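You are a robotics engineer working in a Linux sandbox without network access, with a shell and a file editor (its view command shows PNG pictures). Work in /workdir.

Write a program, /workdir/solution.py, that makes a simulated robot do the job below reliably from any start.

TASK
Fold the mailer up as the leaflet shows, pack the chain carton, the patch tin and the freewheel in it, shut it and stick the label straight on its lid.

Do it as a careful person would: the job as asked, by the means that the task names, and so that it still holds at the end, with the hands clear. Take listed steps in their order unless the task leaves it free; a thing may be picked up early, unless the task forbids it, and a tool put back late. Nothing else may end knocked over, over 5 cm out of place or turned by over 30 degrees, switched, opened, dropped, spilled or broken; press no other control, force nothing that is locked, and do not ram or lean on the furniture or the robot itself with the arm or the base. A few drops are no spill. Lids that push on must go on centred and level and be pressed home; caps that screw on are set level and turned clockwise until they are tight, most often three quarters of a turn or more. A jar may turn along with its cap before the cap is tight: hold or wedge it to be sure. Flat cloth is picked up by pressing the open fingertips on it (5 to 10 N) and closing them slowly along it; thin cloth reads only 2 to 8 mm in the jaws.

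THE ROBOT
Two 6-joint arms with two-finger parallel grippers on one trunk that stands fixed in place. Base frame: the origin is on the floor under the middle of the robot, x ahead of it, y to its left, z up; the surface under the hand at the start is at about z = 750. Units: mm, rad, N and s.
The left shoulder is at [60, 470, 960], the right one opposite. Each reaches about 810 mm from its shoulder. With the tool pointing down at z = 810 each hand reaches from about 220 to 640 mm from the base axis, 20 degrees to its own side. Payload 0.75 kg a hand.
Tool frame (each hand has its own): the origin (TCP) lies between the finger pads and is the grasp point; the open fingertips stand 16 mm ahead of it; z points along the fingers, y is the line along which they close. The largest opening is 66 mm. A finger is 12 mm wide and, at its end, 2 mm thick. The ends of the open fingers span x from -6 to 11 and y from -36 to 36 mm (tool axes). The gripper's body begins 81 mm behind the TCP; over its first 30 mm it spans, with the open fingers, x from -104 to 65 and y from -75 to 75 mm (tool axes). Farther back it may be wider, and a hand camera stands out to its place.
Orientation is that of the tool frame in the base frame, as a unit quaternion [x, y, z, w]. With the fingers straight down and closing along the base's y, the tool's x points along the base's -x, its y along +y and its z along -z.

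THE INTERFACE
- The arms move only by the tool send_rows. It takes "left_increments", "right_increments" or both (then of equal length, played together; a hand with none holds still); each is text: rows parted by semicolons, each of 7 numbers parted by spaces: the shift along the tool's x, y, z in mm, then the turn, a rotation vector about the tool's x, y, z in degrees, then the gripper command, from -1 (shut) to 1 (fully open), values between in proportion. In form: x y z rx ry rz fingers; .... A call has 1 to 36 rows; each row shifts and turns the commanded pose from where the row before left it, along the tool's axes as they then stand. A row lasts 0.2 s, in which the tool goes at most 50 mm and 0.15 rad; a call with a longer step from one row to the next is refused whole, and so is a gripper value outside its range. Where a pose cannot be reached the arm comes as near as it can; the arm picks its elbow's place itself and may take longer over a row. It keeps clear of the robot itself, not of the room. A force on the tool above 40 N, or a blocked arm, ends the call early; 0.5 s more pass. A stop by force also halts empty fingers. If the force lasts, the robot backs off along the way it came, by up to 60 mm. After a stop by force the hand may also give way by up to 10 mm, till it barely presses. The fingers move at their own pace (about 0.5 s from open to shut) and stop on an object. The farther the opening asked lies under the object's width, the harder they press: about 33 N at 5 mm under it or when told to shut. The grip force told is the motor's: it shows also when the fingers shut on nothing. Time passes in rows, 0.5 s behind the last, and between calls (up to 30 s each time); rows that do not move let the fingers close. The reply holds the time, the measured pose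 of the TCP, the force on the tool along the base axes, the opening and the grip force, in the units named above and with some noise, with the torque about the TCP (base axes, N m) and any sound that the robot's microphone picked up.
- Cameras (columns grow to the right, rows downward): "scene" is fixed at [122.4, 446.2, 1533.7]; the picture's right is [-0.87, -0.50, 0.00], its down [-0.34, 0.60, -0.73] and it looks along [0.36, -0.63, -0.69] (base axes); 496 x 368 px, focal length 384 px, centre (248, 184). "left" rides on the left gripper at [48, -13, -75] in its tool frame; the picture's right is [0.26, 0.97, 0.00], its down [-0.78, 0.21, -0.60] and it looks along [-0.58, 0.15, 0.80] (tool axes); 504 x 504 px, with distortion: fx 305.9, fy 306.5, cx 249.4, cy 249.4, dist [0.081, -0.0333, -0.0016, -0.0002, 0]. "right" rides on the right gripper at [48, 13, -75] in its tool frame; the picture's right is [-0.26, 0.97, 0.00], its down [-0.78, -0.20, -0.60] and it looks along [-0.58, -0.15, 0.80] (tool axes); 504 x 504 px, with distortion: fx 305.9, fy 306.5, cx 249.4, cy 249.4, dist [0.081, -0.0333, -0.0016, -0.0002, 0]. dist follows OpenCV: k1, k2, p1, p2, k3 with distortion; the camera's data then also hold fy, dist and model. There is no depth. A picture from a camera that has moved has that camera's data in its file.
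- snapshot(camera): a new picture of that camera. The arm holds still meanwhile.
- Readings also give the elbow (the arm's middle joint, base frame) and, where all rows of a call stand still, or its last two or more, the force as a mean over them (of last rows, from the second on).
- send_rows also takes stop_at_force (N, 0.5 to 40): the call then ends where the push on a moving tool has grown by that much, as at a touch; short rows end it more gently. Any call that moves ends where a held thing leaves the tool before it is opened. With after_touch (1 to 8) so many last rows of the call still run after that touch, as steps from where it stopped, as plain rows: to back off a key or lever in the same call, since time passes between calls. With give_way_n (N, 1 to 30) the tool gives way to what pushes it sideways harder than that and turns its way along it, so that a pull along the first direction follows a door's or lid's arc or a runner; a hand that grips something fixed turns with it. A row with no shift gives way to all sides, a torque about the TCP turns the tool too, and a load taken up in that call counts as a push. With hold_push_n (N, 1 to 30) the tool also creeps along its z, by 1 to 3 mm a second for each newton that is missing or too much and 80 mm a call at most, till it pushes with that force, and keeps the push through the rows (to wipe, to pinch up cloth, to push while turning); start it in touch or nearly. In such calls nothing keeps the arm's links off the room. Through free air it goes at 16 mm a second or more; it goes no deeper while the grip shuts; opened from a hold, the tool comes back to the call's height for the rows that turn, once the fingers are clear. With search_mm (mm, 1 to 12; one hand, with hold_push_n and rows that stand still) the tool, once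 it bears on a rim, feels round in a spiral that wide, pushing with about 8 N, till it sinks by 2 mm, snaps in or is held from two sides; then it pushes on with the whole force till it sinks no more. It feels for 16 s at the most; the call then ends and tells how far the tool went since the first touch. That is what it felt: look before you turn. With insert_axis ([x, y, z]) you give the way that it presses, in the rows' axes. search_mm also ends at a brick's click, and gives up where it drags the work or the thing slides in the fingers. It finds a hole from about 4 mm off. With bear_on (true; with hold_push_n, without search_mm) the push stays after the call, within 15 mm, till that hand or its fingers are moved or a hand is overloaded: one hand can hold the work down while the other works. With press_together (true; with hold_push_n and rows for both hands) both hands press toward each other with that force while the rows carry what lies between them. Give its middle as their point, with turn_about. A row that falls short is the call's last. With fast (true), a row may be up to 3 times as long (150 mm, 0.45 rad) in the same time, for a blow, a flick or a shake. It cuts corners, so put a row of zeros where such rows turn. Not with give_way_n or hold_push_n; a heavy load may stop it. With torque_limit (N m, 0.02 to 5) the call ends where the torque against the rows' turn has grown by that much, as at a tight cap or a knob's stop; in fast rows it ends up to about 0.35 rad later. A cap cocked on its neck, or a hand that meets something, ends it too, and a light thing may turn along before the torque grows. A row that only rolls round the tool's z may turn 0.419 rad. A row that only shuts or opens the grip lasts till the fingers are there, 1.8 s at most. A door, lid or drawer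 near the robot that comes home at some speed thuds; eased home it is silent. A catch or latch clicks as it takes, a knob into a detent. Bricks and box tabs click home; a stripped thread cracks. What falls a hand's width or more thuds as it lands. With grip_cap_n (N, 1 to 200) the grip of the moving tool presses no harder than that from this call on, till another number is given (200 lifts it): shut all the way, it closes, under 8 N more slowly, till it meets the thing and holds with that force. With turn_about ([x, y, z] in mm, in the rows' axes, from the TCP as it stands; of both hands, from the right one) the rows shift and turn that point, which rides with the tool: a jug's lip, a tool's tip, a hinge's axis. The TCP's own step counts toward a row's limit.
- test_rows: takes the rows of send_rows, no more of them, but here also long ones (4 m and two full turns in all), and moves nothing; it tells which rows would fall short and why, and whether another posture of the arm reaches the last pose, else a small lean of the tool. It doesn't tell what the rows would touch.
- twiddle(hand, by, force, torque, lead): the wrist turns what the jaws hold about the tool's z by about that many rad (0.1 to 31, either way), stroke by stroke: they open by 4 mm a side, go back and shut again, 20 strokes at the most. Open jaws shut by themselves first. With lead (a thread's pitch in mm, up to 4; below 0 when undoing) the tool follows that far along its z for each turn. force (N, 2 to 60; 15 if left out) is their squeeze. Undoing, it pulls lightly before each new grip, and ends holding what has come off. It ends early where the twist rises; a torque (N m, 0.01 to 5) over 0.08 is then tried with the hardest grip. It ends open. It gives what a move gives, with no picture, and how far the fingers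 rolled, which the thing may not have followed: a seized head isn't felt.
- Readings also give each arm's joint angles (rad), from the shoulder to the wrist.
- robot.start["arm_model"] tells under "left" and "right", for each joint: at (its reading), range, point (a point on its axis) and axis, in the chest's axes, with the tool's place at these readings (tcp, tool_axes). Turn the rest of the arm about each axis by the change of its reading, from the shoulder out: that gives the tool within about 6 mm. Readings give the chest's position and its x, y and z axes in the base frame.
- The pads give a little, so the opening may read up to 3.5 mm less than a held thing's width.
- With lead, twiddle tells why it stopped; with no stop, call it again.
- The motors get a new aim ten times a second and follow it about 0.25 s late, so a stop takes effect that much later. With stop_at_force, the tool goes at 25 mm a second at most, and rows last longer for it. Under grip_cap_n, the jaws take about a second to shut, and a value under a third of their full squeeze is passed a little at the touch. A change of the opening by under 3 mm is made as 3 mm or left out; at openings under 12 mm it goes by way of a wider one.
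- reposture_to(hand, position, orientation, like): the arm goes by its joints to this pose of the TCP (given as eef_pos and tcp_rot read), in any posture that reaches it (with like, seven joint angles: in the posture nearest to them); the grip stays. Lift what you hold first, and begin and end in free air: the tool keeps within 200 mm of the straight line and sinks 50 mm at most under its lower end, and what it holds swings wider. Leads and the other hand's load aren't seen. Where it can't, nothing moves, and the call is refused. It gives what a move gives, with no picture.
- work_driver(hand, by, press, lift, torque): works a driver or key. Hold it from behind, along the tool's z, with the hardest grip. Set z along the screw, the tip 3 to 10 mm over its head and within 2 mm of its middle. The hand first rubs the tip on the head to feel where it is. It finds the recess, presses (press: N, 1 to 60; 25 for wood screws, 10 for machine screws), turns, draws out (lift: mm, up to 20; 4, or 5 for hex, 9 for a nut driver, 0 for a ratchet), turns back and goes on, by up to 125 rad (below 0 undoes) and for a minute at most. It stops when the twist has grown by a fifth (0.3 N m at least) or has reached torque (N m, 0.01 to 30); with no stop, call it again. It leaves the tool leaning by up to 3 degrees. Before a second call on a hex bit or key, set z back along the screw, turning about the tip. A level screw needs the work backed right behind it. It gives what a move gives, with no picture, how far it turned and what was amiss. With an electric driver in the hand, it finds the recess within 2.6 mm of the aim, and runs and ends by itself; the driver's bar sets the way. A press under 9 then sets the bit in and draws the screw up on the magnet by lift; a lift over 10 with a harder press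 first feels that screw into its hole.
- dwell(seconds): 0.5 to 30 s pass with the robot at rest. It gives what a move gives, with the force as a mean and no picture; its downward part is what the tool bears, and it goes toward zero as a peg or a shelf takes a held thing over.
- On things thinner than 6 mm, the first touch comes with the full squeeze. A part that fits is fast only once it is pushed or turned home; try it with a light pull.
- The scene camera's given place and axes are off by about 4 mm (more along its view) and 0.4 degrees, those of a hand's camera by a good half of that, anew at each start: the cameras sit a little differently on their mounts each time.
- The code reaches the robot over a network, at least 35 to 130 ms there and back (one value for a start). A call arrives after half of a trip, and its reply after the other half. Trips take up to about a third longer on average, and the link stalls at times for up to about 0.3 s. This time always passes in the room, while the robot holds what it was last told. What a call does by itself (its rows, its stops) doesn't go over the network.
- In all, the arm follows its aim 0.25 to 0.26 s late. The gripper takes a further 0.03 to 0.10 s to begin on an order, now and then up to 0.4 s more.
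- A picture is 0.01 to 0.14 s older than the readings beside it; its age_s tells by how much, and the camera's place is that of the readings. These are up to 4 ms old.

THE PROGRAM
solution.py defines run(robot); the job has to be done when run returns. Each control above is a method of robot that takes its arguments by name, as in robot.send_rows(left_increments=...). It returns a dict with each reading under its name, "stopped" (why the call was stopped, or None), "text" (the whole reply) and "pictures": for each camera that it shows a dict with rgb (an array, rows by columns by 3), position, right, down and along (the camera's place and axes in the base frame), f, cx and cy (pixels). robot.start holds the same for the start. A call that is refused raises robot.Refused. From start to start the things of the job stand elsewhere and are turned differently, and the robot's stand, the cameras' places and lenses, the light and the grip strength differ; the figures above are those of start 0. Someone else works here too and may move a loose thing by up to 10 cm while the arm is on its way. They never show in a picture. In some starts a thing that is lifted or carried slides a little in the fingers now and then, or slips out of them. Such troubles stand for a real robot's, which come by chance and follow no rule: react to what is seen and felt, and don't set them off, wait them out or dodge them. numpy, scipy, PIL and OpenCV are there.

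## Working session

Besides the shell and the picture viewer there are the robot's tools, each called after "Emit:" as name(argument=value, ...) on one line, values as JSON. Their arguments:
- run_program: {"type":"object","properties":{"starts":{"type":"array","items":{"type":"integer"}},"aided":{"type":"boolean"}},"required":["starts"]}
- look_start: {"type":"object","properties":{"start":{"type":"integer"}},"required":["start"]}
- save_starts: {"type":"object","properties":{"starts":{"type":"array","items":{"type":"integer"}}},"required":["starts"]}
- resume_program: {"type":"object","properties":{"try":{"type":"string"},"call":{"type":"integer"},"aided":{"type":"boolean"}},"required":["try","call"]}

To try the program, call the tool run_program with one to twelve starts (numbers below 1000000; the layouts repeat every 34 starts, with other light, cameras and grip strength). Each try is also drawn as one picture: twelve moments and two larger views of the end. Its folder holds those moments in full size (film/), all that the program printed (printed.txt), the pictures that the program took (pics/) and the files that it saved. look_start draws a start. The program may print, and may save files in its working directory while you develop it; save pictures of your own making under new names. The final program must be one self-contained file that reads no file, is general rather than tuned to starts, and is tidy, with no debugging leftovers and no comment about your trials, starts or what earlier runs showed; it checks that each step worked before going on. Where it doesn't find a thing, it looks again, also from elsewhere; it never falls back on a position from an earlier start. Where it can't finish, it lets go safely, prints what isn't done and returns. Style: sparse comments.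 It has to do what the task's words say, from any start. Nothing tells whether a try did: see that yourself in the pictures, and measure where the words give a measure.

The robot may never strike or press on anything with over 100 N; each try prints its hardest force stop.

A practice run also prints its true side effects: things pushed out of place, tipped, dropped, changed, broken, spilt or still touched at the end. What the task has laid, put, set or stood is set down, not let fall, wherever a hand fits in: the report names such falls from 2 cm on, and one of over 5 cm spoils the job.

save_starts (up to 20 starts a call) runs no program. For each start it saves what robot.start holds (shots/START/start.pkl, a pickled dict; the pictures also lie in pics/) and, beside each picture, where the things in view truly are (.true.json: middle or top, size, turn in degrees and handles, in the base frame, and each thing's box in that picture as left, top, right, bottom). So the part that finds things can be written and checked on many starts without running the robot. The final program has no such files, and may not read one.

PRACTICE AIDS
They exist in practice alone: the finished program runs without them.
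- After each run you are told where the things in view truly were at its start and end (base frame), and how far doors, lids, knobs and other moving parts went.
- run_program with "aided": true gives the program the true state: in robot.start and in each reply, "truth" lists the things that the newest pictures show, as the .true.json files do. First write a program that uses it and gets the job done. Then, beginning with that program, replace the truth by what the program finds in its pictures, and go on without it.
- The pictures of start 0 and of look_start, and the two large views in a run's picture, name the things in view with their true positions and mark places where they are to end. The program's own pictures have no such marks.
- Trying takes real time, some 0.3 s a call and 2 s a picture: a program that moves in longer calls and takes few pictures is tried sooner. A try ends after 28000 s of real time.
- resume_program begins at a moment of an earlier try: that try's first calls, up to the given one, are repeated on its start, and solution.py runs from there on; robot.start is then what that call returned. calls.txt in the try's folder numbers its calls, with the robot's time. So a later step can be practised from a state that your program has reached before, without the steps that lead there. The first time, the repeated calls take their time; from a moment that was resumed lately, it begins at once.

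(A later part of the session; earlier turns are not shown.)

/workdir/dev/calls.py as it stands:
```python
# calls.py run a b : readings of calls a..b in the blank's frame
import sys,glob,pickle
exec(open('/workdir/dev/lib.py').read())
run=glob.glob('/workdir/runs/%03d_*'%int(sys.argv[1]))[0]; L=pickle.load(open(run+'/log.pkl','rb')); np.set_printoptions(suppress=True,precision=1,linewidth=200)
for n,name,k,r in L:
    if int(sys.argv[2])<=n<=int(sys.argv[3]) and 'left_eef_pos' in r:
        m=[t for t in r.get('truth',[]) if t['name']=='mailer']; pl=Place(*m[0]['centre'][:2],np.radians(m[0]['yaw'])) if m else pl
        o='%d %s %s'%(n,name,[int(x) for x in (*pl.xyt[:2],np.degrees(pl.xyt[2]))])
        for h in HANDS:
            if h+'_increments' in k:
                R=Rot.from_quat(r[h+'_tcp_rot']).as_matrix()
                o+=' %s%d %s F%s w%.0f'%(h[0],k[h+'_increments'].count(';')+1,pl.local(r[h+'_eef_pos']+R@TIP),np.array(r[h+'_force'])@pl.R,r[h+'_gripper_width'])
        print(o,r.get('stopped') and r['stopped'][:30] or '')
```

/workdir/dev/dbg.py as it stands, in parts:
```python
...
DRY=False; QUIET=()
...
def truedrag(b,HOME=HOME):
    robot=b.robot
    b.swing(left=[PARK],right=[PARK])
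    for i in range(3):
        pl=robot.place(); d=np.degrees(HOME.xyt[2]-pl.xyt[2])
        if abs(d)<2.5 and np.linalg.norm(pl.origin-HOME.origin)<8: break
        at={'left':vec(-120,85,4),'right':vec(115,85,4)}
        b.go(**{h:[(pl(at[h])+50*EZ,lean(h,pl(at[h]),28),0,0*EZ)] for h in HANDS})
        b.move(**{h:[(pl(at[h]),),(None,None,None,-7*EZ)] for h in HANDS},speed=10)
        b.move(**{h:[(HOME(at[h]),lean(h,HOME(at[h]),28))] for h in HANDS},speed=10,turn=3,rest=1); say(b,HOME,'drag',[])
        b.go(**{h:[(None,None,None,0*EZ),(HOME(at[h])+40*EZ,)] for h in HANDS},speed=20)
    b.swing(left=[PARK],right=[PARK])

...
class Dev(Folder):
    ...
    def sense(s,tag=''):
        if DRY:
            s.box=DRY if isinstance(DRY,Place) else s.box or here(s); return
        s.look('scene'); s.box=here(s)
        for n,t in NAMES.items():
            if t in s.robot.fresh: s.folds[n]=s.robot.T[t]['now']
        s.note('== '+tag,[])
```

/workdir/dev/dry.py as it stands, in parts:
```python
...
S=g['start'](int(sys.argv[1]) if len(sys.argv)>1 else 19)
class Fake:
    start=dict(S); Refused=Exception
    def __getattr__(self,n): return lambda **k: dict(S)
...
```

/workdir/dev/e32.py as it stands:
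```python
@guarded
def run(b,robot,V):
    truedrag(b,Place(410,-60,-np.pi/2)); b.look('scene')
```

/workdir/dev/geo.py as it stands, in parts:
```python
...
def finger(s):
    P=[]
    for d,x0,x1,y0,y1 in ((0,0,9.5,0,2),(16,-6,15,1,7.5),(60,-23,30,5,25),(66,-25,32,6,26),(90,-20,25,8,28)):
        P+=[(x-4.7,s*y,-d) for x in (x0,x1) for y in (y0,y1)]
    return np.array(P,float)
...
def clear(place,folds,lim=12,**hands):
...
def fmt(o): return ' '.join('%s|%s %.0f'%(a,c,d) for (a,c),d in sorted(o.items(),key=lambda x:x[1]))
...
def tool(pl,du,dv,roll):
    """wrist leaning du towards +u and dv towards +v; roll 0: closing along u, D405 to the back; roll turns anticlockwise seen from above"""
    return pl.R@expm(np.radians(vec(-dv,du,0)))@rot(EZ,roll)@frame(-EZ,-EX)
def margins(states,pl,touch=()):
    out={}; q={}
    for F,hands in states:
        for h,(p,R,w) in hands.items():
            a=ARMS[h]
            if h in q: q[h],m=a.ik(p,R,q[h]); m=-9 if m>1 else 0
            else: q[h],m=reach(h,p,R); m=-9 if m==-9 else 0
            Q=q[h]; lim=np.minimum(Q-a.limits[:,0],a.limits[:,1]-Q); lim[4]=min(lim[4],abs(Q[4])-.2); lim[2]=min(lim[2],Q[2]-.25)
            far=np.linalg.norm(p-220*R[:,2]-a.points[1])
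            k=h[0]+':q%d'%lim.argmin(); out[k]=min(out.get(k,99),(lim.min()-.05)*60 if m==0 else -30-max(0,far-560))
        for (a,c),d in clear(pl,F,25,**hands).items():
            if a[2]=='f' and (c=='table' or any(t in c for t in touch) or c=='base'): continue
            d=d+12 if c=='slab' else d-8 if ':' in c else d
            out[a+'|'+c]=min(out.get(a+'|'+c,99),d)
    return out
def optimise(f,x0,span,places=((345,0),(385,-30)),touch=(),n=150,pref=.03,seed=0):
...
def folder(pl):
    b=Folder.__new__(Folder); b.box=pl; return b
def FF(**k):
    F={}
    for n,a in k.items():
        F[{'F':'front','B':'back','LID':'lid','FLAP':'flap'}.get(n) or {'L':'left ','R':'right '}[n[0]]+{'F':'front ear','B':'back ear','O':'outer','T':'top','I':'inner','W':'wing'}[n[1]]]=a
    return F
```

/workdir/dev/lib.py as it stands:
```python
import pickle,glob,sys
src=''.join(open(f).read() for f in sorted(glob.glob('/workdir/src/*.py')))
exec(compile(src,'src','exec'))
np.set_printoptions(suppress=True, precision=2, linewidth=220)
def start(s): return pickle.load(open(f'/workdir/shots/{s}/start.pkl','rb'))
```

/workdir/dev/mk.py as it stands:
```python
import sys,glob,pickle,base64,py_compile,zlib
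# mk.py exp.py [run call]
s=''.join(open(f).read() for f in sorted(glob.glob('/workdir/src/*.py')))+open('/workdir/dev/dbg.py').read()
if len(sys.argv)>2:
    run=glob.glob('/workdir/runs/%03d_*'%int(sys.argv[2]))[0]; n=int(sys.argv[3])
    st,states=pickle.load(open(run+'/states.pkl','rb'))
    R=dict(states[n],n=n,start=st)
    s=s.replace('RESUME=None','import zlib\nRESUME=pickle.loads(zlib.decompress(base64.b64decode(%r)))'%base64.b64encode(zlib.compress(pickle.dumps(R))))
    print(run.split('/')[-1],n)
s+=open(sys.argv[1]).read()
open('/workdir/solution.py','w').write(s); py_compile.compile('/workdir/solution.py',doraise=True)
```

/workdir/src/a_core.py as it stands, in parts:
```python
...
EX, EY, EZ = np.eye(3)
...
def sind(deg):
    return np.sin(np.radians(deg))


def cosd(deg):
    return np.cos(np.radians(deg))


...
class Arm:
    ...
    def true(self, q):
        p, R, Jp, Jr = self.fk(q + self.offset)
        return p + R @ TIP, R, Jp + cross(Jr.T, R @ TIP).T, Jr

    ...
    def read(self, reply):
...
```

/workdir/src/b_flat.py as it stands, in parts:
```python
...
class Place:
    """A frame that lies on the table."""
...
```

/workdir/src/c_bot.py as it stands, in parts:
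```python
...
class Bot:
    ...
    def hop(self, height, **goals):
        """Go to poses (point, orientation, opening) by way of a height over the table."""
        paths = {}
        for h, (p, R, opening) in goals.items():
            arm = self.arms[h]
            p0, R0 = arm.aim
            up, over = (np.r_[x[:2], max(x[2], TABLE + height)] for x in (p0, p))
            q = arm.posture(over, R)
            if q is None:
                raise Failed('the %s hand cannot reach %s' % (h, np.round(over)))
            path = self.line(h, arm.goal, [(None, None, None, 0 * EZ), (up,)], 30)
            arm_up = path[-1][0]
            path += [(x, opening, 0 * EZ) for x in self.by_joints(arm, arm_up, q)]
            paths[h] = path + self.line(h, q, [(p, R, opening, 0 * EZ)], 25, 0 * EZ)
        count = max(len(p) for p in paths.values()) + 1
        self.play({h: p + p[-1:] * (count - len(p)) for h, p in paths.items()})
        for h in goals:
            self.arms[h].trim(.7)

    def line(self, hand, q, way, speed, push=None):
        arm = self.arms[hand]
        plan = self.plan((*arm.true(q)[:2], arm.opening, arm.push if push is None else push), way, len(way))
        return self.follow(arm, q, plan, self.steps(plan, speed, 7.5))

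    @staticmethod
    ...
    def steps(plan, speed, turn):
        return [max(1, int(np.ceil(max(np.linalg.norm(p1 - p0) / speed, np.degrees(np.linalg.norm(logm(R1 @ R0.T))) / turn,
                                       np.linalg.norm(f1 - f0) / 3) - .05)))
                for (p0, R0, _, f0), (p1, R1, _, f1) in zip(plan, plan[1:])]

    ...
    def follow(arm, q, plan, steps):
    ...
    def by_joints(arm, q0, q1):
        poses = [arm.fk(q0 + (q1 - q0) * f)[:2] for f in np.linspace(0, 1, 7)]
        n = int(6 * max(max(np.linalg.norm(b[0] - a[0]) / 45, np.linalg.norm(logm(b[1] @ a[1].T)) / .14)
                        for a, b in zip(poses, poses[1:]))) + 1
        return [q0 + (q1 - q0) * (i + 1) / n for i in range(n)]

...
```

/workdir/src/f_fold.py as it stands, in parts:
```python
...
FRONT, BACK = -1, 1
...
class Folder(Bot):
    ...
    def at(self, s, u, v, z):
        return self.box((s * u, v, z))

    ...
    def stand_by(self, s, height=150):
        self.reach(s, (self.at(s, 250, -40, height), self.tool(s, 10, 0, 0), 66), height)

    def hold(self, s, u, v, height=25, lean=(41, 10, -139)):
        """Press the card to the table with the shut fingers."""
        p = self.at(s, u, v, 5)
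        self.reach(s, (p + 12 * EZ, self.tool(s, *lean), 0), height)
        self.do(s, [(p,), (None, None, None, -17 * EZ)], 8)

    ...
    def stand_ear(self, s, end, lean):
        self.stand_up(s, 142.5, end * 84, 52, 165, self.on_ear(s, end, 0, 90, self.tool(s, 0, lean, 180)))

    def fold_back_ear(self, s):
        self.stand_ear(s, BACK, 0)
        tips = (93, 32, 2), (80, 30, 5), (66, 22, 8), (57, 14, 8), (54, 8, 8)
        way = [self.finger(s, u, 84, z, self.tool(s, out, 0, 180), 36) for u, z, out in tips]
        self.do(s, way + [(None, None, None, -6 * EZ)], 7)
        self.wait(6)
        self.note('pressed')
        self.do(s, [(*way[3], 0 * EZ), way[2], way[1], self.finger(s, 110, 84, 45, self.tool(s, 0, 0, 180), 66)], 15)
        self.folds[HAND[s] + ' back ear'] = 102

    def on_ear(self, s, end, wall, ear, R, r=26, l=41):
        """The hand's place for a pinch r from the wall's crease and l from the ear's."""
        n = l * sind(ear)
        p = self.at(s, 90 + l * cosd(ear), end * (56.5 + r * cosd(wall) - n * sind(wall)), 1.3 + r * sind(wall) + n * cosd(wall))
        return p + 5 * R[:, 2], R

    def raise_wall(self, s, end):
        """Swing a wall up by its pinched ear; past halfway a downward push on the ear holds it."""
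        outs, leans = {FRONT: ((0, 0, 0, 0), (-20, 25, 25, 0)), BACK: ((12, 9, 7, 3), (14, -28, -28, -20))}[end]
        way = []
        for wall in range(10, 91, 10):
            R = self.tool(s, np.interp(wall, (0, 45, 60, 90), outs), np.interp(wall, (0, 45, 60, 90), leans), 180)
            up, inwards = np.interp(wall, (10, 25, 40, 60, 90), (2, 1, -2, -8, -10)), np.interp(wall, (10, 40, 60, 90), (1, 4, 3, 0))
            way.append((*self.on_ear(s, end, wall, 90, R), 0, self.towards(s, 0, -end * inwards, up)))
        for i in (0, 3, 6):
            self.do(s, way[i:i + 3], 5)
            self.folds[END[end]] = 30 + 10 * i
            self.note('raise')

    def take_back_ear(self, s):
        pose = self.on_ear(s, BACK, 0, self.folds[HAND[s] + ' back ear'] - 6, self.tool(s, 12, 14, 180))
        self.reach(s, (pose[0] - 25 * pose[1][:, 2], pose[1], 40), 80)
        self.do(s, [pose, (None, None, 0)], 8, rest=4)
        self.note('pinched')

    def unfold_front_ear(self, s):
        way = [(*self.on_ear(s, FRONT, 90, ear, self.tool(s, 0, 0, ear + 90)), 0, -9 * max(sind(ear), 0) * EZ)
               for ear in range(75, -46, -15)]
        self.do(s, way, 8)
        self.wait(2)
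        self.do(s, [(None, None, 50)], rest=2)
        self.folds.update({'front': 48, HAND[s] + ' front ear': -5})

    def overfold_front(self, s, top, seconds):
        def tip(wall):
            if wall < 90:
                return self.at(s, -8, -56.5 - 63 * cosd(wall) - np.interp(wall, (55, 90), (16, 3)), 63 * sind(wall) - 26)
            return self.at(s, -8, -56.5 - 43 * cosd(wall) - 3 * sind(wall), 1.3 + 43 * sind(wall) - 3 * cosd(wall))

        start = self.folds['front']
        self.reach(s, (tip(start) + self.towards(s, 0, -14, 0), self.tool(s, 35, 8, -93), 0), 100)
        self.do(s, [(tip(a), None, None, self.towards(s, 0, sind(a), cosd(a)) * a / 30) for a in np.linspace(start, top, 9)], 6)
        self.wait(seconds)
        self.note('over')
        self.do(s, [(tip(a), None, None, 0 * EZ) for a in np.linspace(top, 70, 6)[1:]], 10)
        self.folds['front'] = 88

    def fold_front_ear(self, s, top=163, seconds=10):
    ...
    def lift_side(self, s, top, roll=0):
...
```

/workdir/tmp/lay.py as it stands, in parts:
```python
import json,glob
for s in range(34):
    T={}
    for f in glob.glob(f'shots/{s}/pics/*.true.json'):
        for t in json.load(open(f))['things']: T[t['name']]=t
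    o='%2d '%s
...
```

Emit:
run_program(starts=[17], aided=true)

```text
start 17: the program ran to its end; ended at 7 s after 6 calls; force stops 0; side effects: spares box right back ear is still touched; spares box left back ear is still touched; picture: runs/053_start17/film.png
truly, at the start (base frame, mm): mailer middle [291.0, -48.0, 751.0], turned -115.0 degrees; chain carton middle [549.0, 97.0, 759.0], turned 9.0 degrees; mailer inside top [295.0, -49.0, 753.0], turned -115.0 degrees; patch tin middle [357.0, 296.0, 758.0], turned -8.0 degrees; freewheel middle [243.0, 158.0, 758.0], turned -178.0 degrees; label middle [442.0, -330.0, 825.0], turned -123.0 degrees; mailer right back ear middle [321.0, -188.0, 751.0], turned to 0.0 degrees (shut 90.0, open 0.0); mailer back wall middle [371.0, -85.0, 751.0], turned to -0.0 degrees (shut 90.0, open 0.0); mailer left inner wall middle [373.0, 128.0, 751.0], turned to 0.0 degrees (shut 90.0, open 0.0); mailer right outer wall middle [239.0, -161.0, 751.0], turned to -0.0 degrees (shut 90.0, open 0.0); mailer right lid wing middle [405.0, -217.0, 751.0], turned to 0.0 degrees (shut 90.0, open 0.0); mailer left wall top middle [359.0, 97.0, 751.0], turned to 0.0 degrees (shut 90.0, open 0.0); mailer lid middle [449.0, -121.0, 751.0], turned to -0.0 degrees (shut 90.0, open 0.0); mailer right wall top middle [224.0, -193.0, 751.0], turned to 0.0 degrees (shut 90.0, open 0.0); mailer left outer wall middle [344.0, 66.0, 751.0], turned to -0.0 degrees (shut 90.0, open 0.0); mailer right inner wall middle [209.0, -224.0, 751.0], turned to 0.0 degrees (shut 90.0, open 0.0)
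truly, at the end (base frame, mm): mailer middle [291.0, -48.0, 751.0], turned -115.0 degrees; chain carton middle [549.0, 97.0, 759.0], turned 9.0 degrees; mailer inside top [295.0, -49.0, 753.0], turned -115.0 degrees; patch tin middle [357.0, 296.0, 758.0], turned -8.0 degrees; freewheel middle [243.0, 158.0, 758.0], turned -178.0 degrees; label middle [442.0, -330.0, 825.0], turned -123.0 degrees; mailer right back ear middle [321.0, -188.0, 751.0], turned to -0.0 degrees (shut 90.0, open 0.0); mailer left back ear middle [418.0, 20.0, 751.0], turned to -0.1 degrees (shut 90.0, open 0.0); mailer left outer wall middle [344.0, 66.0, 751.0], turned to 0.0 degrees (shut 90.0, open 0.0); mailer right outer wall middle [239.0, -161.0, 751.0], turned to 0.0 degrees (shut 90.0, open 0.0); mailer left wall top middle [359.0, 97.0, 751.0], turned to 0.0 degrees (shut 90.0, open 0.0); mailer right lid wing middle [405.0, -217.0, 751.0], turned to 0.0 degrees (shut 90.0, open 0.0); mailer right wall top middle [224.0, -193.0, 751.0], turned to -0.0 degrees (shut 90.0, open 0.0); mailer left lid wing middle [494.0, -26.0, 751.0], turned to 0.0 degrees (shut 90.0, open 0.0); mailer left inner wall middle [373.0, 128.0, 752.0], turned to -0.0 degrees (shut 90.0, open 0.0); mailer right inner wall middle [209.0, -224.0, 752.0], turned to -0.0 degrees (shut 90.0, open 0.0)
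truly, parts that move: mailer right back ear turns from 90 (shut) to 0 (open) degrees: 0 at the start, 0 to 0 on the way, -0 at the end; mailer back wall turns from 90 (shut) to 0 (open) degrees: -0 at the start, -0 to -0 on the way, -0 at the end; mailer left inner wall turns from 90 (shut) to 0 (open) degrees: 0 at the start, 0 to 0 on the way, -0 at the end; mailer right outer wall turns from 90 (shut) to 0 (open) degrees: -0 at the start, -0 to -0 on the way, 0 at the end; mailer right lid wing turns from 90 (shut) to 0 (open) degrees: 0 at the start, 0 to 0 on the way, 0 at the end; mailer left wall top turns from 90 (shut) to 0 (open) degrees: 0 at the start, 0 to 0 on the way, 0 at the end; mailer lid turns from 90 (shut) to 0 (open) degrees: -0 at the start, -0 to -0 on the way, -0 at the end; mailer right wall top turns from 90 (shut) to 0 (open) degrees: 0 at the start, 0 to 0 on the way, -0 at the end
FAILED the right hand cannot reach [ 417. -181.  754.] [ 0.7  0.5  2.  -3.  -0.1  3. ]
```

```bash
cd /workdir; sed -i "s/lean(h,pl(at\[h\]),28)/lean(h,pl(at[h]),22-8*SIDE[h])/; s/lean(h,HOME(at\[h\]),28)/lean(h,HOME(at[h]),22-8*SIDE[h])/" dev/dbg.py; python3 - <<'E'
s=open('/workdir/dev/dry.py').read()
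s=s.replace("class Fake:","import json,glob\nfor f in glob.glob('/workdir/shots/%d/pics/*scene.true.json'%(int(sys.argv[1]) if len(sys.argv)>1 else 19)):\n    t=json.load(open(f)); TR=t if isinstance(t,list) else [v for v in t.values() if isinstance(v,list)][0]\nif not s['RESUME']: S['truth']=TR\nclass Fake:")
open('/workdir/dev/dry.py','w').write(s)
E
python3 dev/mk.py dev/e32.py; python3 dev/dry.py 17
```

```text
(no output)
```

Emit:
run_program(starts=[17], aided=true)

```text
start 17: the program ran to its end; ended at 31 s after 29 calls; force stops 0; side effects: none; picture: runs/054_start17/film.png
truly, at the start (base frame, mm): mailer middle [291.0, -48.0, 751.0], turned -115.0 degrees; chain carton middle [549.0, 97.0, 759.0], turned 9.0 degrees; mailer inside top [295.0, -49.0, 753.0], turned -115.0 degrees; patch tin middle [357.0, 296.0, 758.0], turned -8.0 degrees; freewheel middle [243.0, 158.0, 758.0], turned -178.0 degrees; label middle [442.0, -330.0, 825.0], turned -123.0 degrees; mailer right back ear middle [321.0, -188.0, 751.0], turned to 0.0 degrees (shut 90.0, open 0.0); mailer back wall middle [371.0, -85.0, 751.0], turned to -0.0 degrees (shut 90.0, open 0.0); mailer left inner wall middle [373.0, 128.0, 751.0], turned to 0.0 degrees (shut 90.0, open 0.0); mailer right outer wall middle [239.0, -161.0, 751.0], turned to -0.0 degrees (shut 90.0, open 0.0); mailer right lid wing middle [405.0, -217.0, 751.0], turned to 0.0 degrees (shut 90.0, open 0.0); mailer left wall top middle [359.0, 97.0, 751.0], turned to 0.0 degrees (shut 90.0, open 0.0); mailer lid middle [449.0, -121.0, 751.0], turned to -0.0 degrees (shut 90.0, open 0.0); mailer right wall top middle [224.0, -193.0, 751.0], turned to 0.0 degrees (shut 90.0, open 0.0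); mailer left outer wall middle [344.0, 66.0, 751.0], turned to -0.0 degrees (shut 90.0, open 0.0); mailer right inner wall middle [209.0, -224.0, 751.0], turned to 0.0 degrees (shut 90.0, open 0.0)
truly, at the end (base frame, mm): mailer middle [369.0, -58.0, 752.0], turned -93.0 degrees; chain carton middle [550.0, 98.0, 759.0], turned 10.0 degrees; mailer inside top [373.0, -58.0, 753.0], turned -93.0 degrees; patch tin middle [357.0, 296.0, 758.0], turned -8.0 degrees; freewheel middle [243.0, 158.0, 758.0], turned -178.0 degrees; label middle [442.0, -330.0, 825.0], turned -123.0 degrees; label feeder middle [476.0, -352.0, 787.0], turned -123.0 degrees; mailer right inner wall middle [360.0, -252.0, 752.0], turned to 0.0 degrees (shut 90.0, open 0.0); mailer right wall top middle [362.0, -217.0, 752.0], turned to 0.0 degrees (shut 90.0, open 0.0); mailer right outer wall middle [363.0, -183.0, 752.0], turned to 0.0 degrees (shut 90.0, open 0.0); mailer right back ear middle [450.0, -177.0, 752.0], turned to 0.0 degrees (shut 90.0, open 0.0); mailer left inner wall middle [378.0, 136.0, 752.0], turned to 0.0 degrees (shut 90.0, open 0.0); mailer right front ear middle [277.0, -169.0, 752.0], turned to 0.1 degrees (shut 90.0, open 0.0); mailer right lid wing middle [539.0, -171.0, 752.0], turned to 0.2 degrees (shut 90.0, open 0.0); mailer left wall top middle [377.0, 102.0, 752.0], turned to 0.0 degrees (shut 90.0, open 0.0); mailer left outer wall middle [375.0, 67.0, 752.0], turned to -0.0 degrees (shut 90.0, open 0.0)
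truly, parts that move: mailer right back ear turns from 90 (shut) to 0 (open) degrees: 0 at the start, -0.1 to 0.2 on the way, 0 at the end; mailer back wall turns from 90 (shut) to 0 (open) degrees: -0 at the start, -0.2 to -0 on the way, -0.1 at the end; mailer left inner wall turns from 90 (shut) to 0 (open) degrees: 0 at the start, 0 to 0 on the way, 0 at the end; mailer right outer wall turns from 90 (shut) to 0 (open) degrees: -0 at the start, -0 to -0 on the way, 0 at the end; mailer right lid wing turns from 90 (shut) to 0 (open) degrees: 0 at the start, -0.1 to 0.2 on the way, 0.2 at the end; mailer left wall top turns from 90 (shut) to 0 (open) degrees: 0 at the start, 0 to 0 on the way, 0 at the end; mailer lid turns from 90 (shut) to 0 (open) degrees: -0 at the start, -0 to 0.2 on the way, 0.2 at the end; mailer right wall top turns from 90 (shut) to 0 (open) degrees: 0 at the start, 0 to 0 on the way, 0 at the end
8 drag [361 -44 752 y-104 t0]  
16 drag [365 -57 752 y-96 t0]  
24 drag [369 -59 752 y-93 t0]
```

```bash
cd /workdir; cat > tmp/a.py <<'E'
exec(open('/workdir/dev/geo.py').read())
P=((348,10),(378,-10))
def f1(pl,u,v,o,bk,r):
    b=folder(pl); H=(b.at(1,u,v,5),b.tool(1,o,bk,r),0); F=FF(RB=102)
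    L=[b.finger(-1,150,84,2,b.tool(-1,8.5,0,165),58),(*b.on_ear(-1,1,0,90,b.tool(-1,0,0,180)),0),b.finger(-1,54,84,8,b.tool(-1,8,0,180),36)]
    return [(F,dict(right=H,left=l)) for l in L]
optimise(f1,(30,68,35,0,-139),(25,30,15,25,50),P,touch=('back',))
def f2(pl,u,v,o,bk,r):
    b=folder(pl); H=(b.at(1,u,v,5),b.tool(1,o,bk,r),0); F=FF(RB=102,LB=102,F=89,RF=91)
    return [(dict(F,**FF(LF=e)),dict(right=H,left=(*b.on_ear(-1,-1,89,e,b.tool(-1,0,0,e-90),38,38),0))) for e in (-15,30,75,120,160)]
optimise(f2,(45,10,30,10,-139),(35,30,20,25,60),P,touch=('left front','front'))
def f3(pl,u,v,o,bk,r,l0,l1,l2,o0,o1,o2):
    b=folder(pl); H=(b.at(1,u,v,5),b.tool(1,o,bk,r),0); F=FF(RB=102,LB=90,F=89,RF=91,LF=91,RO=46,RT=19,RI=7)
    return [(dict(F,back=w),dict(right=H,left=(*b.on_ear(-1,1,w,90,b.tool(-1,lo,l,180)),0))) for w,l,lo in ((0,l0,o0),(45,l1,o1),(90,l2,o2))]
optimise(f3,(33,6,11,-16,-135,10,-28,-21,14,9,4),(25,20,12,12,40,8,5,8,10,10,6),P,touch=('left back','left front'),n=250)
def f4(pl,u,v,o,bk,r):
    b=folder(pl); H=(b.at(1,u,v,5),b.tool(1,o,bk,r),0); F=FF(RB=102,LB=102)
    L=[b.finger(-1,150,-84,2,b.tool(-1,8.5,0,165),58),(*b.on_ear(-1,-1,0,90,b.tool(-1,0,-20,180)),0)]
    return [(F,dict(right=H,left=l)) for l in L]
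optimise(f4,(20,-76,35,10,-139),(25,8,15,25,60),P,touch=('front',))
E
python3 tmp/a.py
```

```text
[  36   70   39    0 -140] l:q1 9 l:rail|r:rail 15 l:rail|r:cam 16 l:f-|left outer 18 r:q4 20
[  52    0   35   13 -108] l:q5 11 l:d405|r:cam 15 l:d405|r:rail 16 r:f+|right outer 16 r:f+|right back ear 17
[  27   12   11  -20 -137   16  -24  -22   17    8    9] r:f-|front 5 l:rail|r:rail 8 r:rail|right wing 10 r:rail|front 11 r:f+|right front ear 11
[  20  -76   35   10 -139] l:f+|left outer 10 r:q4 17 l:q4 18 l:f-|left outer 20 l:rail|r:rail 21
```

```bash
cd /workdir; sed -i 's/BACK: ((12, 9, 7, 3), (14, -28, -28, -20))/BACK: ((17, 8, 8, 7), (16, -25, -25, -21))/; s/self.tool(s, 12, 14, 180))/self.tool(s, 17, 16, 180))/' src/f_fold.py; cat > dev/e31.py <<'E'
QUIET=('closed','pried')
@guarded
def run(b,robot,V):
    if not DRY: truedrag(b,Place(360,5,-np.pi/2))
    b.sense()
    b.hold(-1,30,85,60); b.fold_back_ear(1); b.stand_by(1,100); b.stand_by(-1,100); b.sense('RB')
    b.hold(1,36,70,100,(39,0,-140)); b.fold_back_ear(-1); b.stand_by(-1,100); b.sense('LB')
    b.hold(1,20,-76,25,(35,10,-139)); b.stand_ear(-1,FRONT,-20)
    b.hold(1,30,-25,25,(35,10,-139)); b.sense()
    b.raise_wall(-1,FRONT)
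    b.unfold_front_ear(-1); b.stand_by(-1,120)
    b.hold(1,35,15,25,(35,10,-139)); b.sense('unfolded'); b.folds['front']=42; b.overfold_front(-1,156,15); b.stand_by(-1,120); b.sense('front')
    if b.folds['front']<70: return
    b.hold(1,52,0,25,(35,13,-108)); b.fold_front_ear(-1); b.stand_by(-1,120); b.stand_by(1,120); b.sense('LF')
    b.hold(-1,40,0,120,(24,13,-108)); b.fold_front_ear(1); b.stand_by(1,120); b.sense('RF')
    b.lift_side(1,85); b.stand_by(1,150); b.stand_by(-1,150); b.sense('side')
    b.hold(1,27,12,150,(11,-20,-137)); b.take_back_ear(-1); b.raise_wall(-1,BACK); b.sense('back')
E
python3 dev/mk.py dev/e31.py 22 59 && for p in "348 10" "378 -10"; do echo == $p; python3 dev/dry.py 19 $p; done
```

```text
022_start19 59
== 348 10
DRY b.hold(1,36,70,100,(39,0,-14 | self.reach(s, (p + 12 * EZ, self.t -> r:f+|right back ear -18
DRY b.hold(1,35,15,25,(35,10,-13 | self.reach(s, (tip(start) + self.t -> l:rail|slab -5
DRY b.hold(1,35,15,25,(35,10,-13 | self.do(s, [(tip(a), None, None, s -> l:rail|slab -11
DRY b.hold(-1,40,0,120,(24,13,-1 | self.do(s, poses[1:], 8) -> l:body|r:d405 3 l:rail|r:d405 4 l:mount|r:d405 9
DRY b.hold(-1,40,0,120,(24,13,-1 | self.do(s, poses[-2:6:-1] + [(None -> l:body|r:d405 3 l:rail|r:d405 8 l:mount|r:d405 10
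== 378 -10
DRY b.hold(1,36,70,100,(39,0,-14 | self.reach(s, (p + 12 * EZ, self.t -> r:f+|right back ear -18
DRY b.hold(1,35,15,25,(35,10,-13 | self.reach(s, (tip(start) + self.t -> l:rail|slab 1
DRY b.hold(-1,40,0,120,(24,13,-1 | self.do(s, poses[1:], 8) -> l:body|r:d405 -4 l:rail|r:d405 4 l:mount|r:d405 7
DRY b.hold(-1,40,0,120,(24,13,-1 | self.do(s, poses[-2:6:-1] + [(None -> l:body|r:d405 -3 l:rail|r:d405 4 l:mount|r:d405 7
```

```bash
cd /workdir; python3 - <<'E'
s=open('src/c_bot.py').read()
s=s.replace("""            path = self.line(h, arm.goal, [(None, None, None, 0 * EZ), (up,)], 30)
            arm_up = path[-1][0]
            path += [(x, opening, 0 * EZ) for x in self.by_joints(arm, arm_up, q)]
            paths[h] = path + self.line(h, q, [(p, R, opening, 0 * EZ)], 25, 0 * EZ)
""","""            path = self.line(arm, (arm.goal, arm.opening, arm.push), [(None, None, None, 0 * EZ), (up,)], 30)
            path += [(x, opening, 0 * EZ) for x in self.by_joints(arm, path[-1][0], q)]
            paths[h] = path + self.line(arm, path[-1], [(p,)], 25)
""")
s=s.replace("""    def line(self, hand, q, way, speed, push=None):
        arm = self.arms[hand]
        plan = self.plan((*arm.true(q)[:2], arm.opening, arm.push if push is None else push), way, len(way))
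        return self.follow(arm, q, plan, self.steps(plan, speed, 7.5))
""","""    def line(self, arm, first, way, speed):
        plan = self.plan((*arm.true(first[0])[:2], *first[1:]), way, len(way))
        return self.follow(arm, first[0], plan, self.steps(plan, speed, 7.5))
""")
open('src/c_bot.py','w').write(s)
E
cat > tmp/a.py <<'E'
exec(open('/workdir/dev/geo.py').read())
P=((348,10),(378,-10))
def f2(pl,u,v,o,bk,r):
    b=folder(pl); H=(b.at(-1,u,v,5),b.tool(-1,o,bk,r),0); F=FF(RB=102,LB=102,F=89,LF=91)
    return [(dict(F,**FF(RF=e)),dict(left=H,right=(*b.on_ear(1,-1,89,e,b.tool(1,0,0,e-90),38,38),0))) for e in (-15,30,75,100,120,140,160)]
optimise(f2,(45,15,30,13,-120),(35,30,20,25,60),P,touch=('right front','front'),n=200)
def f5(pl,u,v,o,bk,r,u2,o2,b2,r2):
    b=folder(pl); H=(b.at(1,u,v,5),b.tool(1,o,bk,r),0); F=FF(RB=102,LB=102)
    def tip(wall):
        if wall < 90: return b.at(-1,u2,-56.5-63*cosd(wall)-np.interp(wall,(40,55,90),(28,16,3)),63*sind(wall)-26)
        return b.at(-1,u2,-56.5-43*cosd(wall)-3*sind(wall),1.3+43*sind(wall)-3*cosd(wall))
    return [(dict(F,front=w),dict(right=H,left=(tip(w),b.tool(-1,o2,b2,r2),0))) for w in (42,70,100,130,150)]
optimise(f5,(35,15,35,10,-139,-4,35,8,-93),(25,20,15,25,50,14,12,10,30),P,touch=('front',),n=250)
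E
python3 tmp/a.py
```

```text
[  52    8   35    8 -113] r:q5 10 l:rail|r:d405 14 l:cam|r:d405 14 l:f-|left back ear 15 l:f-|left outer 16
[  47    9   32    2 -121   -4   32   12  -94] l:d405|left front ear 16 r:q4 16 l:q4 16 r:f+|right back ear 19 r:f+|right outer 21
```

```bash
cd /workdir; sed -i 's/self.at(s, -8, -56.5/self.at(s, -4, -56.5/g; s/self.tool(s, 35, 8, -93)/self.tool(s, 32, 12, -94)/' src/f_fold.py; sed -i 's/b.hold(1,35,15,25,(35,10,-139))/b.hold(1,50,8,25,(34,6,-116))/; s/b.hold(1,52,0,25,(35,13,-108)); //; s/b.hold(-1,40,0,120,(24,13,-108))/b.hold(-1,51,8,120,(35,8,-114))/' dev/e31.py; python3 dev/mk.py dev/e31.py 22 59 && for p in "348 10" "378 -10"; do echo == $p; python3 dev/dry.py 19 $p; done
```

```text
022_start19 59
== 348 10
DRY b.hold(1,36,70,100,(39,0,-14 | self.reach(s, (p + 12 * EZ, self.t -> r:f+|right back ear -18
DRY b.hold(1,50,8,25,(34,6,-116) | self.reach(s, (tip(start) + self.t -> l:f-|front -0 l:rail|slab 2
DRY b.hold(1,50,8,25,(34,6,-116) | self.do(s, [(tip(a), None, None, s -> l:rail|slab -9
DRY b.fold_front_ear(-1); b.stan | self.do(s, poses[1:], 8) -> l:d405|r:rail 11
DRY b.hold(-1,51,8,120,(35,8,-11 | self.reach(s, (p + 12 * EZ, self.t -> l:f+|left front ear -3
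== 378 -10
DRY b.hold(1,36,70,100,(39,0,-14 | self.reach(s, (p + 12 * EZ, self.t -> r:f+|right back ear -18
DRY b.hold(1,50,8,25,(34,6,-116) | self.reach(s, (tip(start) + self.t -> l:f-|front -0
DRY b.fold_front_ear(-1); b.stan | self.do(s, poses[1:], 8) -> l:d405|r:rail 11
DRY b.hold(-1,51,8,120,(35,8,-11 | self.reach(s, (p + 12 * EZ, self.t -> l:f+|left front ear -3
```

```bash
cd /workdir; python3 - <<'E'
s=open('dev/geo.py').read()
s=s.replace("any(t in c for t in touch)","c in touch or a[0]+':'+c in touch")
open('dev/geo.py','w').write(s)
E
cat > tmp/a.py <<'E'
exec(open('/workdir/dev/geo.py').read())
P=((348,10),(378,-10))
def f1(pl,u,v,o,bk,r):
    b=folder(pl); H=(b.at(1,u,v,5),b.tool(1,o,bk,r),0); F=FF(RB=102)
    L=[b.finger(-1,150,84,2,b.tool(-1,8.5,0,165),58),(*b.on_ear(-1,1,0,90,b.tool(-1,0,0,180)),0),b.finger(-1,54,84,8,b.tool(-1,8,0,180),36)]
    return [(F,dict(right=H,left=l)) for l in L]
optimise(f1,(30,50,30,-10,-139),(25,30,15,25,50),P,touch=('back','l:left back ear','l:left outer','l:left wing','lid'),n=250)
def f2(pl,u,v,o,bk,r):
    b=folder(pl); H=(b.at(-1,u,v,5),b.tool(-1,o,bk,r),0); F=FF(RB=102,LB=102,F=89,LF=91)
    return [(dict(F,**FF(RF=e)),dict(left=H,right=(*b.on_ear(1,-1,89,e,b.tool(1,0,0,e-90),38,38),0))) for e in (-15,30,75,100,120,140,160)]
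optimise(f2,(51,20,33,10,-120),(35,30,20,25,60),P,touch=('r:right front ear','r:front'),n=200)
def f5(pl,u,v,o,bk,r,u2,o2,b2,r2):
    b=folder(pl); H=(b.at(1,u,v,5),b.tool(1,o,bk,r),0); F=FF(RB=102,LB=102)
    def tip(wall):
        if wall < 90: return b.at(-1,u2,-56.5-63*cosd(wall)-np.interp(wall,(40,55,90),(28,16,3)),63*sind(wall)-26)
        return b.at(-1,u2,-56.5-43*cosd(wall)-3*sind(wall),1.3+43*sind(wall)-3*cosd(wall))
    return [(dict(F,front=w),dict(right=H,left=(tip(w),b.tool(-1,o2,b2,r2),0))) for w in (42,55,70,100,130,150)]
optimise(f5,(47,12,33,5,-120,-4,28,12,-93),(15,15,10,15,30,14,12,10,30),P,touch=('l:front',),n=250)
E
python3 tmp/a.py
```

```text
[  47   20   32   -1 -119] l:q1 9 l:rail|r:cam 13 r:q4 14 r:f+|right back ear 14 r:f+|right outer 21
[ 67  23  31   7 -80] r:q5 10 l:f-|left back ear 11 l:f+|left front ear 12 l:f+|left outer 13 l:f-|left outer 14
[ 62  27  25   1 -90   6  28  14 -90] r:f+|right back ear 11 r:f-|front 12 r:f-|right front ear 13 r:rail|right front ear 17 r:f-|right outer 19
```

```bash
cd /workdir; cat > tmp/a.py <<'E'
exec(open('/workdir/dev/geo.py').read())
P=((348,10),(378,-10))
def f1(pl,u,v,o,bk,r):
    b=folder(pl); H=(b.at(1,u,v,5),b.tool(1,o,bk,r),0); F=FF(RB=102)
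    L=[b.finger(-1,150,84,2,b.tool(-1,8.5,0,165),58),(*b.on_ear(-1,1,0,90,b.tool(-1,0,0,180)),0)]
    return [(F,dict(right=H,left=l)) for l in L]
optimise(f1,(5,82,25,0,-110),(25,6,15,25,50),P,touch=('back','l:left back ear','l:left outer','l:left wing','lid'),n=200)
def f5(pl,u,v,o,bk,r,u2,o2,b2,r2):
    b=folder(pl); H=(b.at(1,u,v,5),b.tool(1,o,bk,r),0); F=FF(RB=102,LB=102)
    def tip(wall):
        if wall < 90: return b.at(-1,u2,-56.5-63*cosd(wall)-np.interp(wall,(40,55,90),(28,16,3)),63*sind(wall)-26)
        return b.at(-1,u2,-56.5-43*cosd(wall)-3*sind(wall),1.3+43*sind(wall)-3*cosd(wall))
    return [(dict(F,front=w),dict(right=H,left=(tip(w),b.tool(-1,o2,b2,r2),0))) for w in (42,55,70,100,130,150)]
optimise(f5,(32,22,33,5,-105,-8,30,14,-90),(8,15,12,15,30,5,12,10,30),P,touch=('l:front',),n=250)
E
python3 tmp/a.py
```

```text
[  -1   82   30   13 -115] r:q1 7 l:rail|r:cam 11 r:f+|right back ear 11 r:rail|right back ear 14 l:rail|r:rail 15
[  32   24   25    8 -112   -9   31   11  -89] r:f+|right back ear 9 r:f-|front 9 l:cam|r:rail 11 l:d405|left front ear 12 l:cam|r:cam 12
```

```bash
cd /workdir; python3 - <<'E'
s=open('src/f_fold.py').read()
s=s.replace("self.at(s, -4, -56.5","self.at(s, -9, -56.5").replace("self.tool(s, 32, 12, -94)","self.tool(s, 31, 12, -89)")
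s=s.replace("""        self.stand_ear(s, BACK, 0)
        tips""","""        self.hold(-s, 0, 82, 100, (30, 13, -115))
        self.stand_ear(s, BACK, 0)
        self.hold(-s, 47, 20, 25, (32, -1, -119))
        tips""")
open('src/f_fold.py','w').write(s)
E
cat > dev/e31.py <<'E'
QUIET=('closed','pried')
@guarded
def run(b,robot,V):
    if not DRY: truedrag(b,Place(360,5,-np.pi/2))
    b.sense()
    b.fold_back_ear(1); b.stand_by(1,100); b.stand_by(-1,100); b.sense('RB')
    b.fold_back_ear(-1); b.stand_by(-1,100); b.sense('LB')
    b.hold(1,20,-76,25,(35,10,-139)); b.stand_ear(-1,FRONT,-20)
    b.hold(1,30,-25,25,(35,10,-139)); b.sense()
    b.raise_wall(-1,FRONT)
    b.unfold_front_ear(-1); b.stand_by(-1,120)
    b.hold(1,32,24,25,(25,8,-112)); b.sense('unfolded'); b.folds['front']=42; b.overfold_front(-1,156,15); b.stand_by(-1,120); b.sense('front')
    if b.folds['front']<70: return
    b.hold(1,66,23,25,(31,7,-82)); b.fold_front_ear(-1); b.stand_by(-1,120); b.stand_by(1,120); b.sense('LF')
    b.hold(-1,66,23,120,(31,7,-82)); b.fold_front_ear(1); b.stand_by(1,120); b.sense('RF')
    b.lift_side(1,85); b.stand_by(1,150); b.stand_by(-1,150); b.sense('side')
    b.hold(1,27,12,150,(11,-20,-137)); b.take_back_ear(-1); b.raise_wall(-1,BACK); b.sense('back')
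E
python3 dev/mk.py dev/e31.py 22 59 && for p in "348 10" "378 -10"; do echo == $p; python3 dev/dry.py 19 $p; done
```

```text
022_start19 59
== 348 10
DRY b.fold_back_ear(1); b.stand_ | self.reach(s, (p + 12 * EZ, self.t -> l:cam|r:rail 10
DRY b.fold_back_ear(-1); b.stand | self.reach(s, (p + 12 * EZ, self.t -> l:rail|r:cam 9
DRY b.hold(1,32,24,25,(25,8,-112 | self.reach(s, (tip(start) + self.t -> l:f-|front -1 l:rail|slab 1
DRY b.hold(1,32,24,25,(25,8,-112 | self.do(s, [(tip(a), None, None, s -> l:rail|slab -3
== 378 -10
DRY b.fold_back_ear(1); b.stand_ | self.reach(s, (p + 12 * EZ, self.t -> l:cam|r:rail 8
DRY b.fold_back_ear(-1); b.stand | self.reach(s, (p + 12 * EZ, self.t -> l:rail|r:cam 9
DRY b.hold(1,32,24,25,(25,8,-112 | self.reach(s, (tip(start) + self.t -> l:f-|front -1
```

```bash
cd /workdir; cat > tmp/a.py <<'E'
exec(open('/workdir/dev/geo.py').read())
pl=Place(362,0,-np.pi/2); b=folder(pl)
for w in (36,42,50):
  for v in (-133,-140):
    print(w,v,[fmt(clear(pl,FF(F=w),left=(b.at(-1,-9,v,z),b.tool(-1,31,12,-89),0))) for z in (16,)])
E
python3 tmp/a.py
```

```text
36 -133 ['l:f-|front -1']
36 -140 ['l:rail|slab 2 l:f-|front 4']
42 -133 ['l:f-|front -1 l:d405|left front ear 12']
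42 -140 ['l:rail|slab 2 l:f-|front 4']
50 -133 ['l:f-|front -1 l:rail|front 3 l:d405|left front ear 9']
50 -140 ['l:rail|slab 2 l:f-|front 5 l:d405|left front ear 12']
```

Emit:
resume_program(try="022_start19", call=59, aided=true)

```text
start 19: the program ran to its end; ended at 502 s after 233 calls; force stops 0; side effects: spares box is still touched; spares box left back ear is still touched; picture: runs/055_start19/film.png
truly, at the start (base frame, mm): mailer middle [372.0, -137.0, 751.0], turned -95.0 degrees; chain carton middle [560.0, 206.0, 759.0], turned 68.0 degrees; mailer inside top [376.0, -137.0, 753.0], turned -95.0 degrees; patch tin middle [429.0, 210.0, 758.0], turned 79.0 degrees; freewheel middle [348.0, 291.0, 758.0], turned 173.0 degrees; mailer left inner wall middle [390.0, 56.0, 751.0], turned to 0.0 degrees (shut 90.0, open 0.0); mailer left wall top middle [387.0, 22.0, 751.0], turned to 0.0 degrees (shut 90.0, open 0.0); mailer left outer wall middle [383.0, -13.0, 751.0], turned to -0.0 degrees (shut 90.0, open 0.0); mailer left front ear middle [296.0, -14.0, 751.0], turned to -0.0 degrees (shut 90.0, open 0.0); mailer front wall middle [284.0, -129.0, 751.0], turned to 0.0 degrees (shut 90.0, open 0.0); mailer right front ear middle [275.0, -243.0, 751.0], turned to -0.0 degrees (shut 90.0, open 0.0); mailer left back ear middle [469.0, -31.0, 751.0], turned to 0.0 degrees (shut 90.0, open 0.0); mailer right outer wall middle [360.0, -261.0, 751.0], turned to -0.0 degrees (shut 90.0, open 0.0); mailer back wall middle [460.0, -145.0, 751.0], turned to -0.0 degrees (shut 90.0, open 0.0); mailer right wall top middle [357.0, -296.0, 751.0], turned to 0.0 degrees (shut 90.0, open 0.0); mailer right back ear middle [447.0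, -260.0, 751.0], turned to 0.0 degrees (shut 90.0, open 0.0)
truly, at the end (base frame, mm): mailer middle [372.0, 0.0, 751.0], turned -86.0 degrees; chain carton middle [560.0, 206.0, 759.0], turned 68.0 degrees; mailer inside top [376.0, 0.0, 753.0], turned -86.0 degrees; patch tin middle [441.0, 253.0, 758.0], turned 64.0 degrees; freewheel middle [348.0, 291.0, 758.0], turned 173.0 degrees; label middle [484.0, -493.0, 825.0], turned -111.0 degrees; mailer left back ear middle [407.0, 93.0, 788.0], turned to 89.3 degrees (shut 90.0, open 0.0); mailer left front ear middle [333.0, 87.0, 782.0], turned to 90.0 degrees (shut 90.0, open 0.0); mailer left outer wall middle [362.0, 124.0, 752.0], turned to 0.3 degrees (shut 90.0, open 0.0); mailer right back ear middle [421.0, -82.0, 788.0], turned to 101.9 degrees (shut 90.0, open 0.0); mailer front wall middle [315.0, -5.0, 783.0], turned to 89.7 degrees (shut 90.0, open 0.0); mailer back wall middle [438.0, 5.0, 781.0], turned to 71.2 degrees (shut 90.0, open 0.0); mailer left wall top middle [360.0, 159.0, 752.0], turned to 0.1 degrees (shut 90.0, open 0.0); mailer right outer wall middle [381.0, -125.0, 752.0], turned to 0.1 degrees (shut 90.0, open 0.0); mailer left lid wing middle [458.0, 112.0, 864.0], turned to 0.7 degrees (shut 90.0, open 0.0); mailer left inner wall middle [357.0, 193.0, 752.0], turned to 0.0 degrees (shut 90.0, open 0.0)
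truly, parts that move: mailer left inner wall turns from 90 (shut) to 0 (open) degrees: 0 at the start, 0 to 0.1 on the way, 0 at the end; mailer left wall top turns from 90 (shut) to 0 (open) degrees: 0 at the start, 0 to 0.3 on the way, 0.1 at the end; mailer left outer wall turns from 90 (shut) to 0 (open) degrees: -0 at the start, -0 to 0.8 on the way, 0.3 at the end; mailer left front ear turns from 90 (shut) to 0 (open) degrees: -0 at the start, -48.5 to 151.3 on the way, 90 at the end; mailer front wall turns from 90 (shut) to 0 (open) degrees: 0 at the start, 0 to 151.7 on the way, 89.7 at the end; mailer right front ear turns from 90 (shut) to 0 (open) degrees: -0 at the start, -0 to 92.2 on the way, 92.2 at the end; mailer left back ear turns from 90 (shut) to 0 (open) degrees: 0 at the start, -0.1 to 172 on the way, 89.3 at the end; mailer right outer wall turns from 90 (shut) to 0 (open) degrees: -0 at the start, -0.1 to 1.2 on the way, 0.1 at the end
67 drag [368 -5 752 y-89 t0]  
75 drag [366 -2 752 y-89 t0]  
80 ==  [364 -1 752 y-90 t0]  
102 stood r [91.9 85.2 39.5] e[1.9 2.7 2.2] F[10 -8 -1] w4 [365 1 752 y-89 t0] RBE83 
111 pressed r [38.2 86.2 10.7] e[2.  2.2 0.2] F[ 9 -5  8] w37 [365 0 751 y-90 t0] RBE172 
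118 == RB [365 0 751 y-90 t0] RBE102 
140 stood l [-91.1  86.5  37.9] e[-1.1  4.   0.6] F[-9 -8  0] w3 [365 -1 752 y-90 t0] LBE86 RBE102 
149 pressed l [-36.2  86.9  10.3] e[-0.   2.9 -0.2] F[-3  0  9] w36 [365 -1 751 y-90 t0] LBE172 RBE102 
154 == LB [364 -1 751 y-90 t0] LBE102 RBE102 
176 stood l [-90.5 -77.3  36.9] e[-0.5  3.5 -0.7] F[-8 -3 -1] w3 [364 -1 752 y-90 t0] LBE102 LFE89 RBE102 
183 ==  [365 -1 751 y-90 t0] LFE90 RBE102 
185 raise l [-90.2 -55.4  42.8] e[-0.2  4.  -2. ] F[-8 -9 -5] w2 [366 -2 752 y-91 t0] FW29 LBE102 LFE89 RBE102 
187 raise l [-89.  -35.2  39.1] e[ 1.   0.9 -0.7] F[-10 -14  10] w2 [368 -3 751 y-92 t0] FW52 LBE102 LFE89 RBE102 
189 raise l [-89.  -15.5  25.6] e[ 1.  -0.   3.3] F[5 3 7] w2 [368 -3 751 y-92 t0] FW76 LBE102 LFE89 RBE102 
201 == unfolded [364 -4 751 y-90 t0] FW50 LBE102 RBE102 
206 over l [ 13.5 -19.1  25.1] e[ 4.5 -0.7  3.5] F[-2 -8 10] w0 [368 -5 751 y-89 t0] FW152 LBE102 LFE-48 RBE102 
211 == front [368 -5 751 y-89 t0] FW90 LBE102 RBE102 
222 ear over l [-59.7 -40.4  34.4] e[-6.1  5.6 -0.1] F[ 1  4 -3] w4 [370 -3 752 y-89 t0] FW84 LBE102 LFE151 RBE102 
229 == LF [370 -3 752 y-89 t0] FW89 LBE102 LFE90 RBE102 
240 ear over r [ 54.2 -41.1  36.2] e[0.6 5.  1.7] F[-6  6 -5] w4 [371 -4 752 y-89 t0] FW85 LBE102 LFE90 RBE102 
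245 == RF [371 -4 751 y-89 t0] FW90 LBE102 LFE90 
263 stood r [172.3   6.2  43.9] e[11.4  6.2  1.9] F[17 -8 10] w66 [374 -1 751 y-88 t0] FW90 LBE102 LFE90 RIW32 RWT12 
267 side r [ 91.6   0.1 100.3] e[-0.5  0.1  2.1] F[10 -7  0] w0 [374 -2 751 y-88 t0] FW90 LBE102 LFE90 RBE102 
275 == side [374 -2 752 y-88 t0] LBE102 LFE90 RBE102 RFE92 RIW10 
285 pinched l [-85.8  82.1  36.8] e[-1.5  1.  -0.6] F[-5 -1  9] w7 [375 -1 751 y-88 t0] FW90 LBE94 LFE90 RBE102 RFE92 
287 raise l [-95.3  66.7  43.6] e[-6.2  7.2 -1.4] F[ 5 14 -3] w2 [375 -1 751 y-88 t0] BW22 FW90 LBE82 LFE90 RBE102 RFE92 
289 raise l [-96.8  47.1  44.7] e[-7.5 11.   4.9] F[ 3 14  3] w2 [372 0 751 y-86 t0] BW40 FW90 LBE84 LFE90 RBE102 RFE92 
291 raise l [-91.9  24.8  30.1] e[-2.5  7.6  7.5] F[-6 -1 18] w3 [372 0 751 y-86 t0] BW70 FW90 LBE89 LFE90 RBE102 RFE92 
292 == back [372 0 751 y-86 t0] BW71 FW90 LBE89 LFE90 RBE102
```

```bash
cd /workdir; python3 dev/calls.py 55 246 265 | cut -c1-100; python3 - <<'E'
import pickle
L=pickle.load(open('/workdir/runs/055_start19/log.pkl','rb'))
for n,name,k,r in L:
    if 246<=n<=265 and 'right_grasp_force' in r: print(n,[ (t['name'][13:],round(t['now'])) for t in r.get('truth',[]) if 'now' in t and 'right' in t['name'] and 'wall' in t['name']])
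E
```

```text
247 send_rows [371, -4, -89] r8 [206.9   2.7  12.7] F[-0.5  0.9  3.5] w58 
249 send_rows [371, -4, -89] r5 [204.8   0.    1.9] F[-0.2 -0.7 16.2] w58 
251 send_rows [371, -4, -89] r7 [201.4   0.8   0.9] F[15.9 -9.  12.2] w50 
253 send_rows [371, -4, -89] r14 [198.3   1.   20.6] F[ 9.3 -1.  -5. ] w50 
255 send_rows [372, -4, -89] r2 [207.   -3.   19.7] F[-5.4  5.9 -5.2] w58 
257 send_rows [372, -4, -89] r6 [206.2  -1.    1.8] F[ 5.1 -7.5  7.9] w58 
259 send_rows [372, -4, -89] r7 [200.2   0.1   1.2] F[13.1 -7.9 10. ] w53 
261 send_rows [371, -3, -89] r14 [197.9  -2.5  23.7] F[ 2.6  6.8 -3.1] w52 
263 send_rows [374, -1, -88] r15 [179.4   3.3  40.7] F[17.3 -8.   9.7] w66 
265 send_rows [374, -1, -88] r7 [179.4   3.9  40.6] F[-1.1  2.3  0.2] w0 
247 [('inner wall', 0), ('wall top', 0), ('outer wall', 0)]
249 [('inner wall', 0), ('wall top', 0), ('outer wall', 0)]
251 [('inner wall', 0), ('wall top', 0), ('outer wall', 0)]
253 [('inner wall', 10), ('wall top', 9), ('outer wall', 0)]
255 [('inner wall', 0), ('wall top', 0), ('outer wall', 0)]
257 [('inner wall', 0), ('wall top', 0), ('outer wall', 0)]
259 [('inner wall', 0), ('wall top', 0), ('outer wall', 0)]
261 [('inner wall', 9), ('wall top', 9), ('outer wall', 0)]
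263 [('inner wall', 32), ('wall top', 12), ('outer wall', 0)]
265 [('inner wall', 10), ('wall top', -1), ('outer wall', 0)]
```

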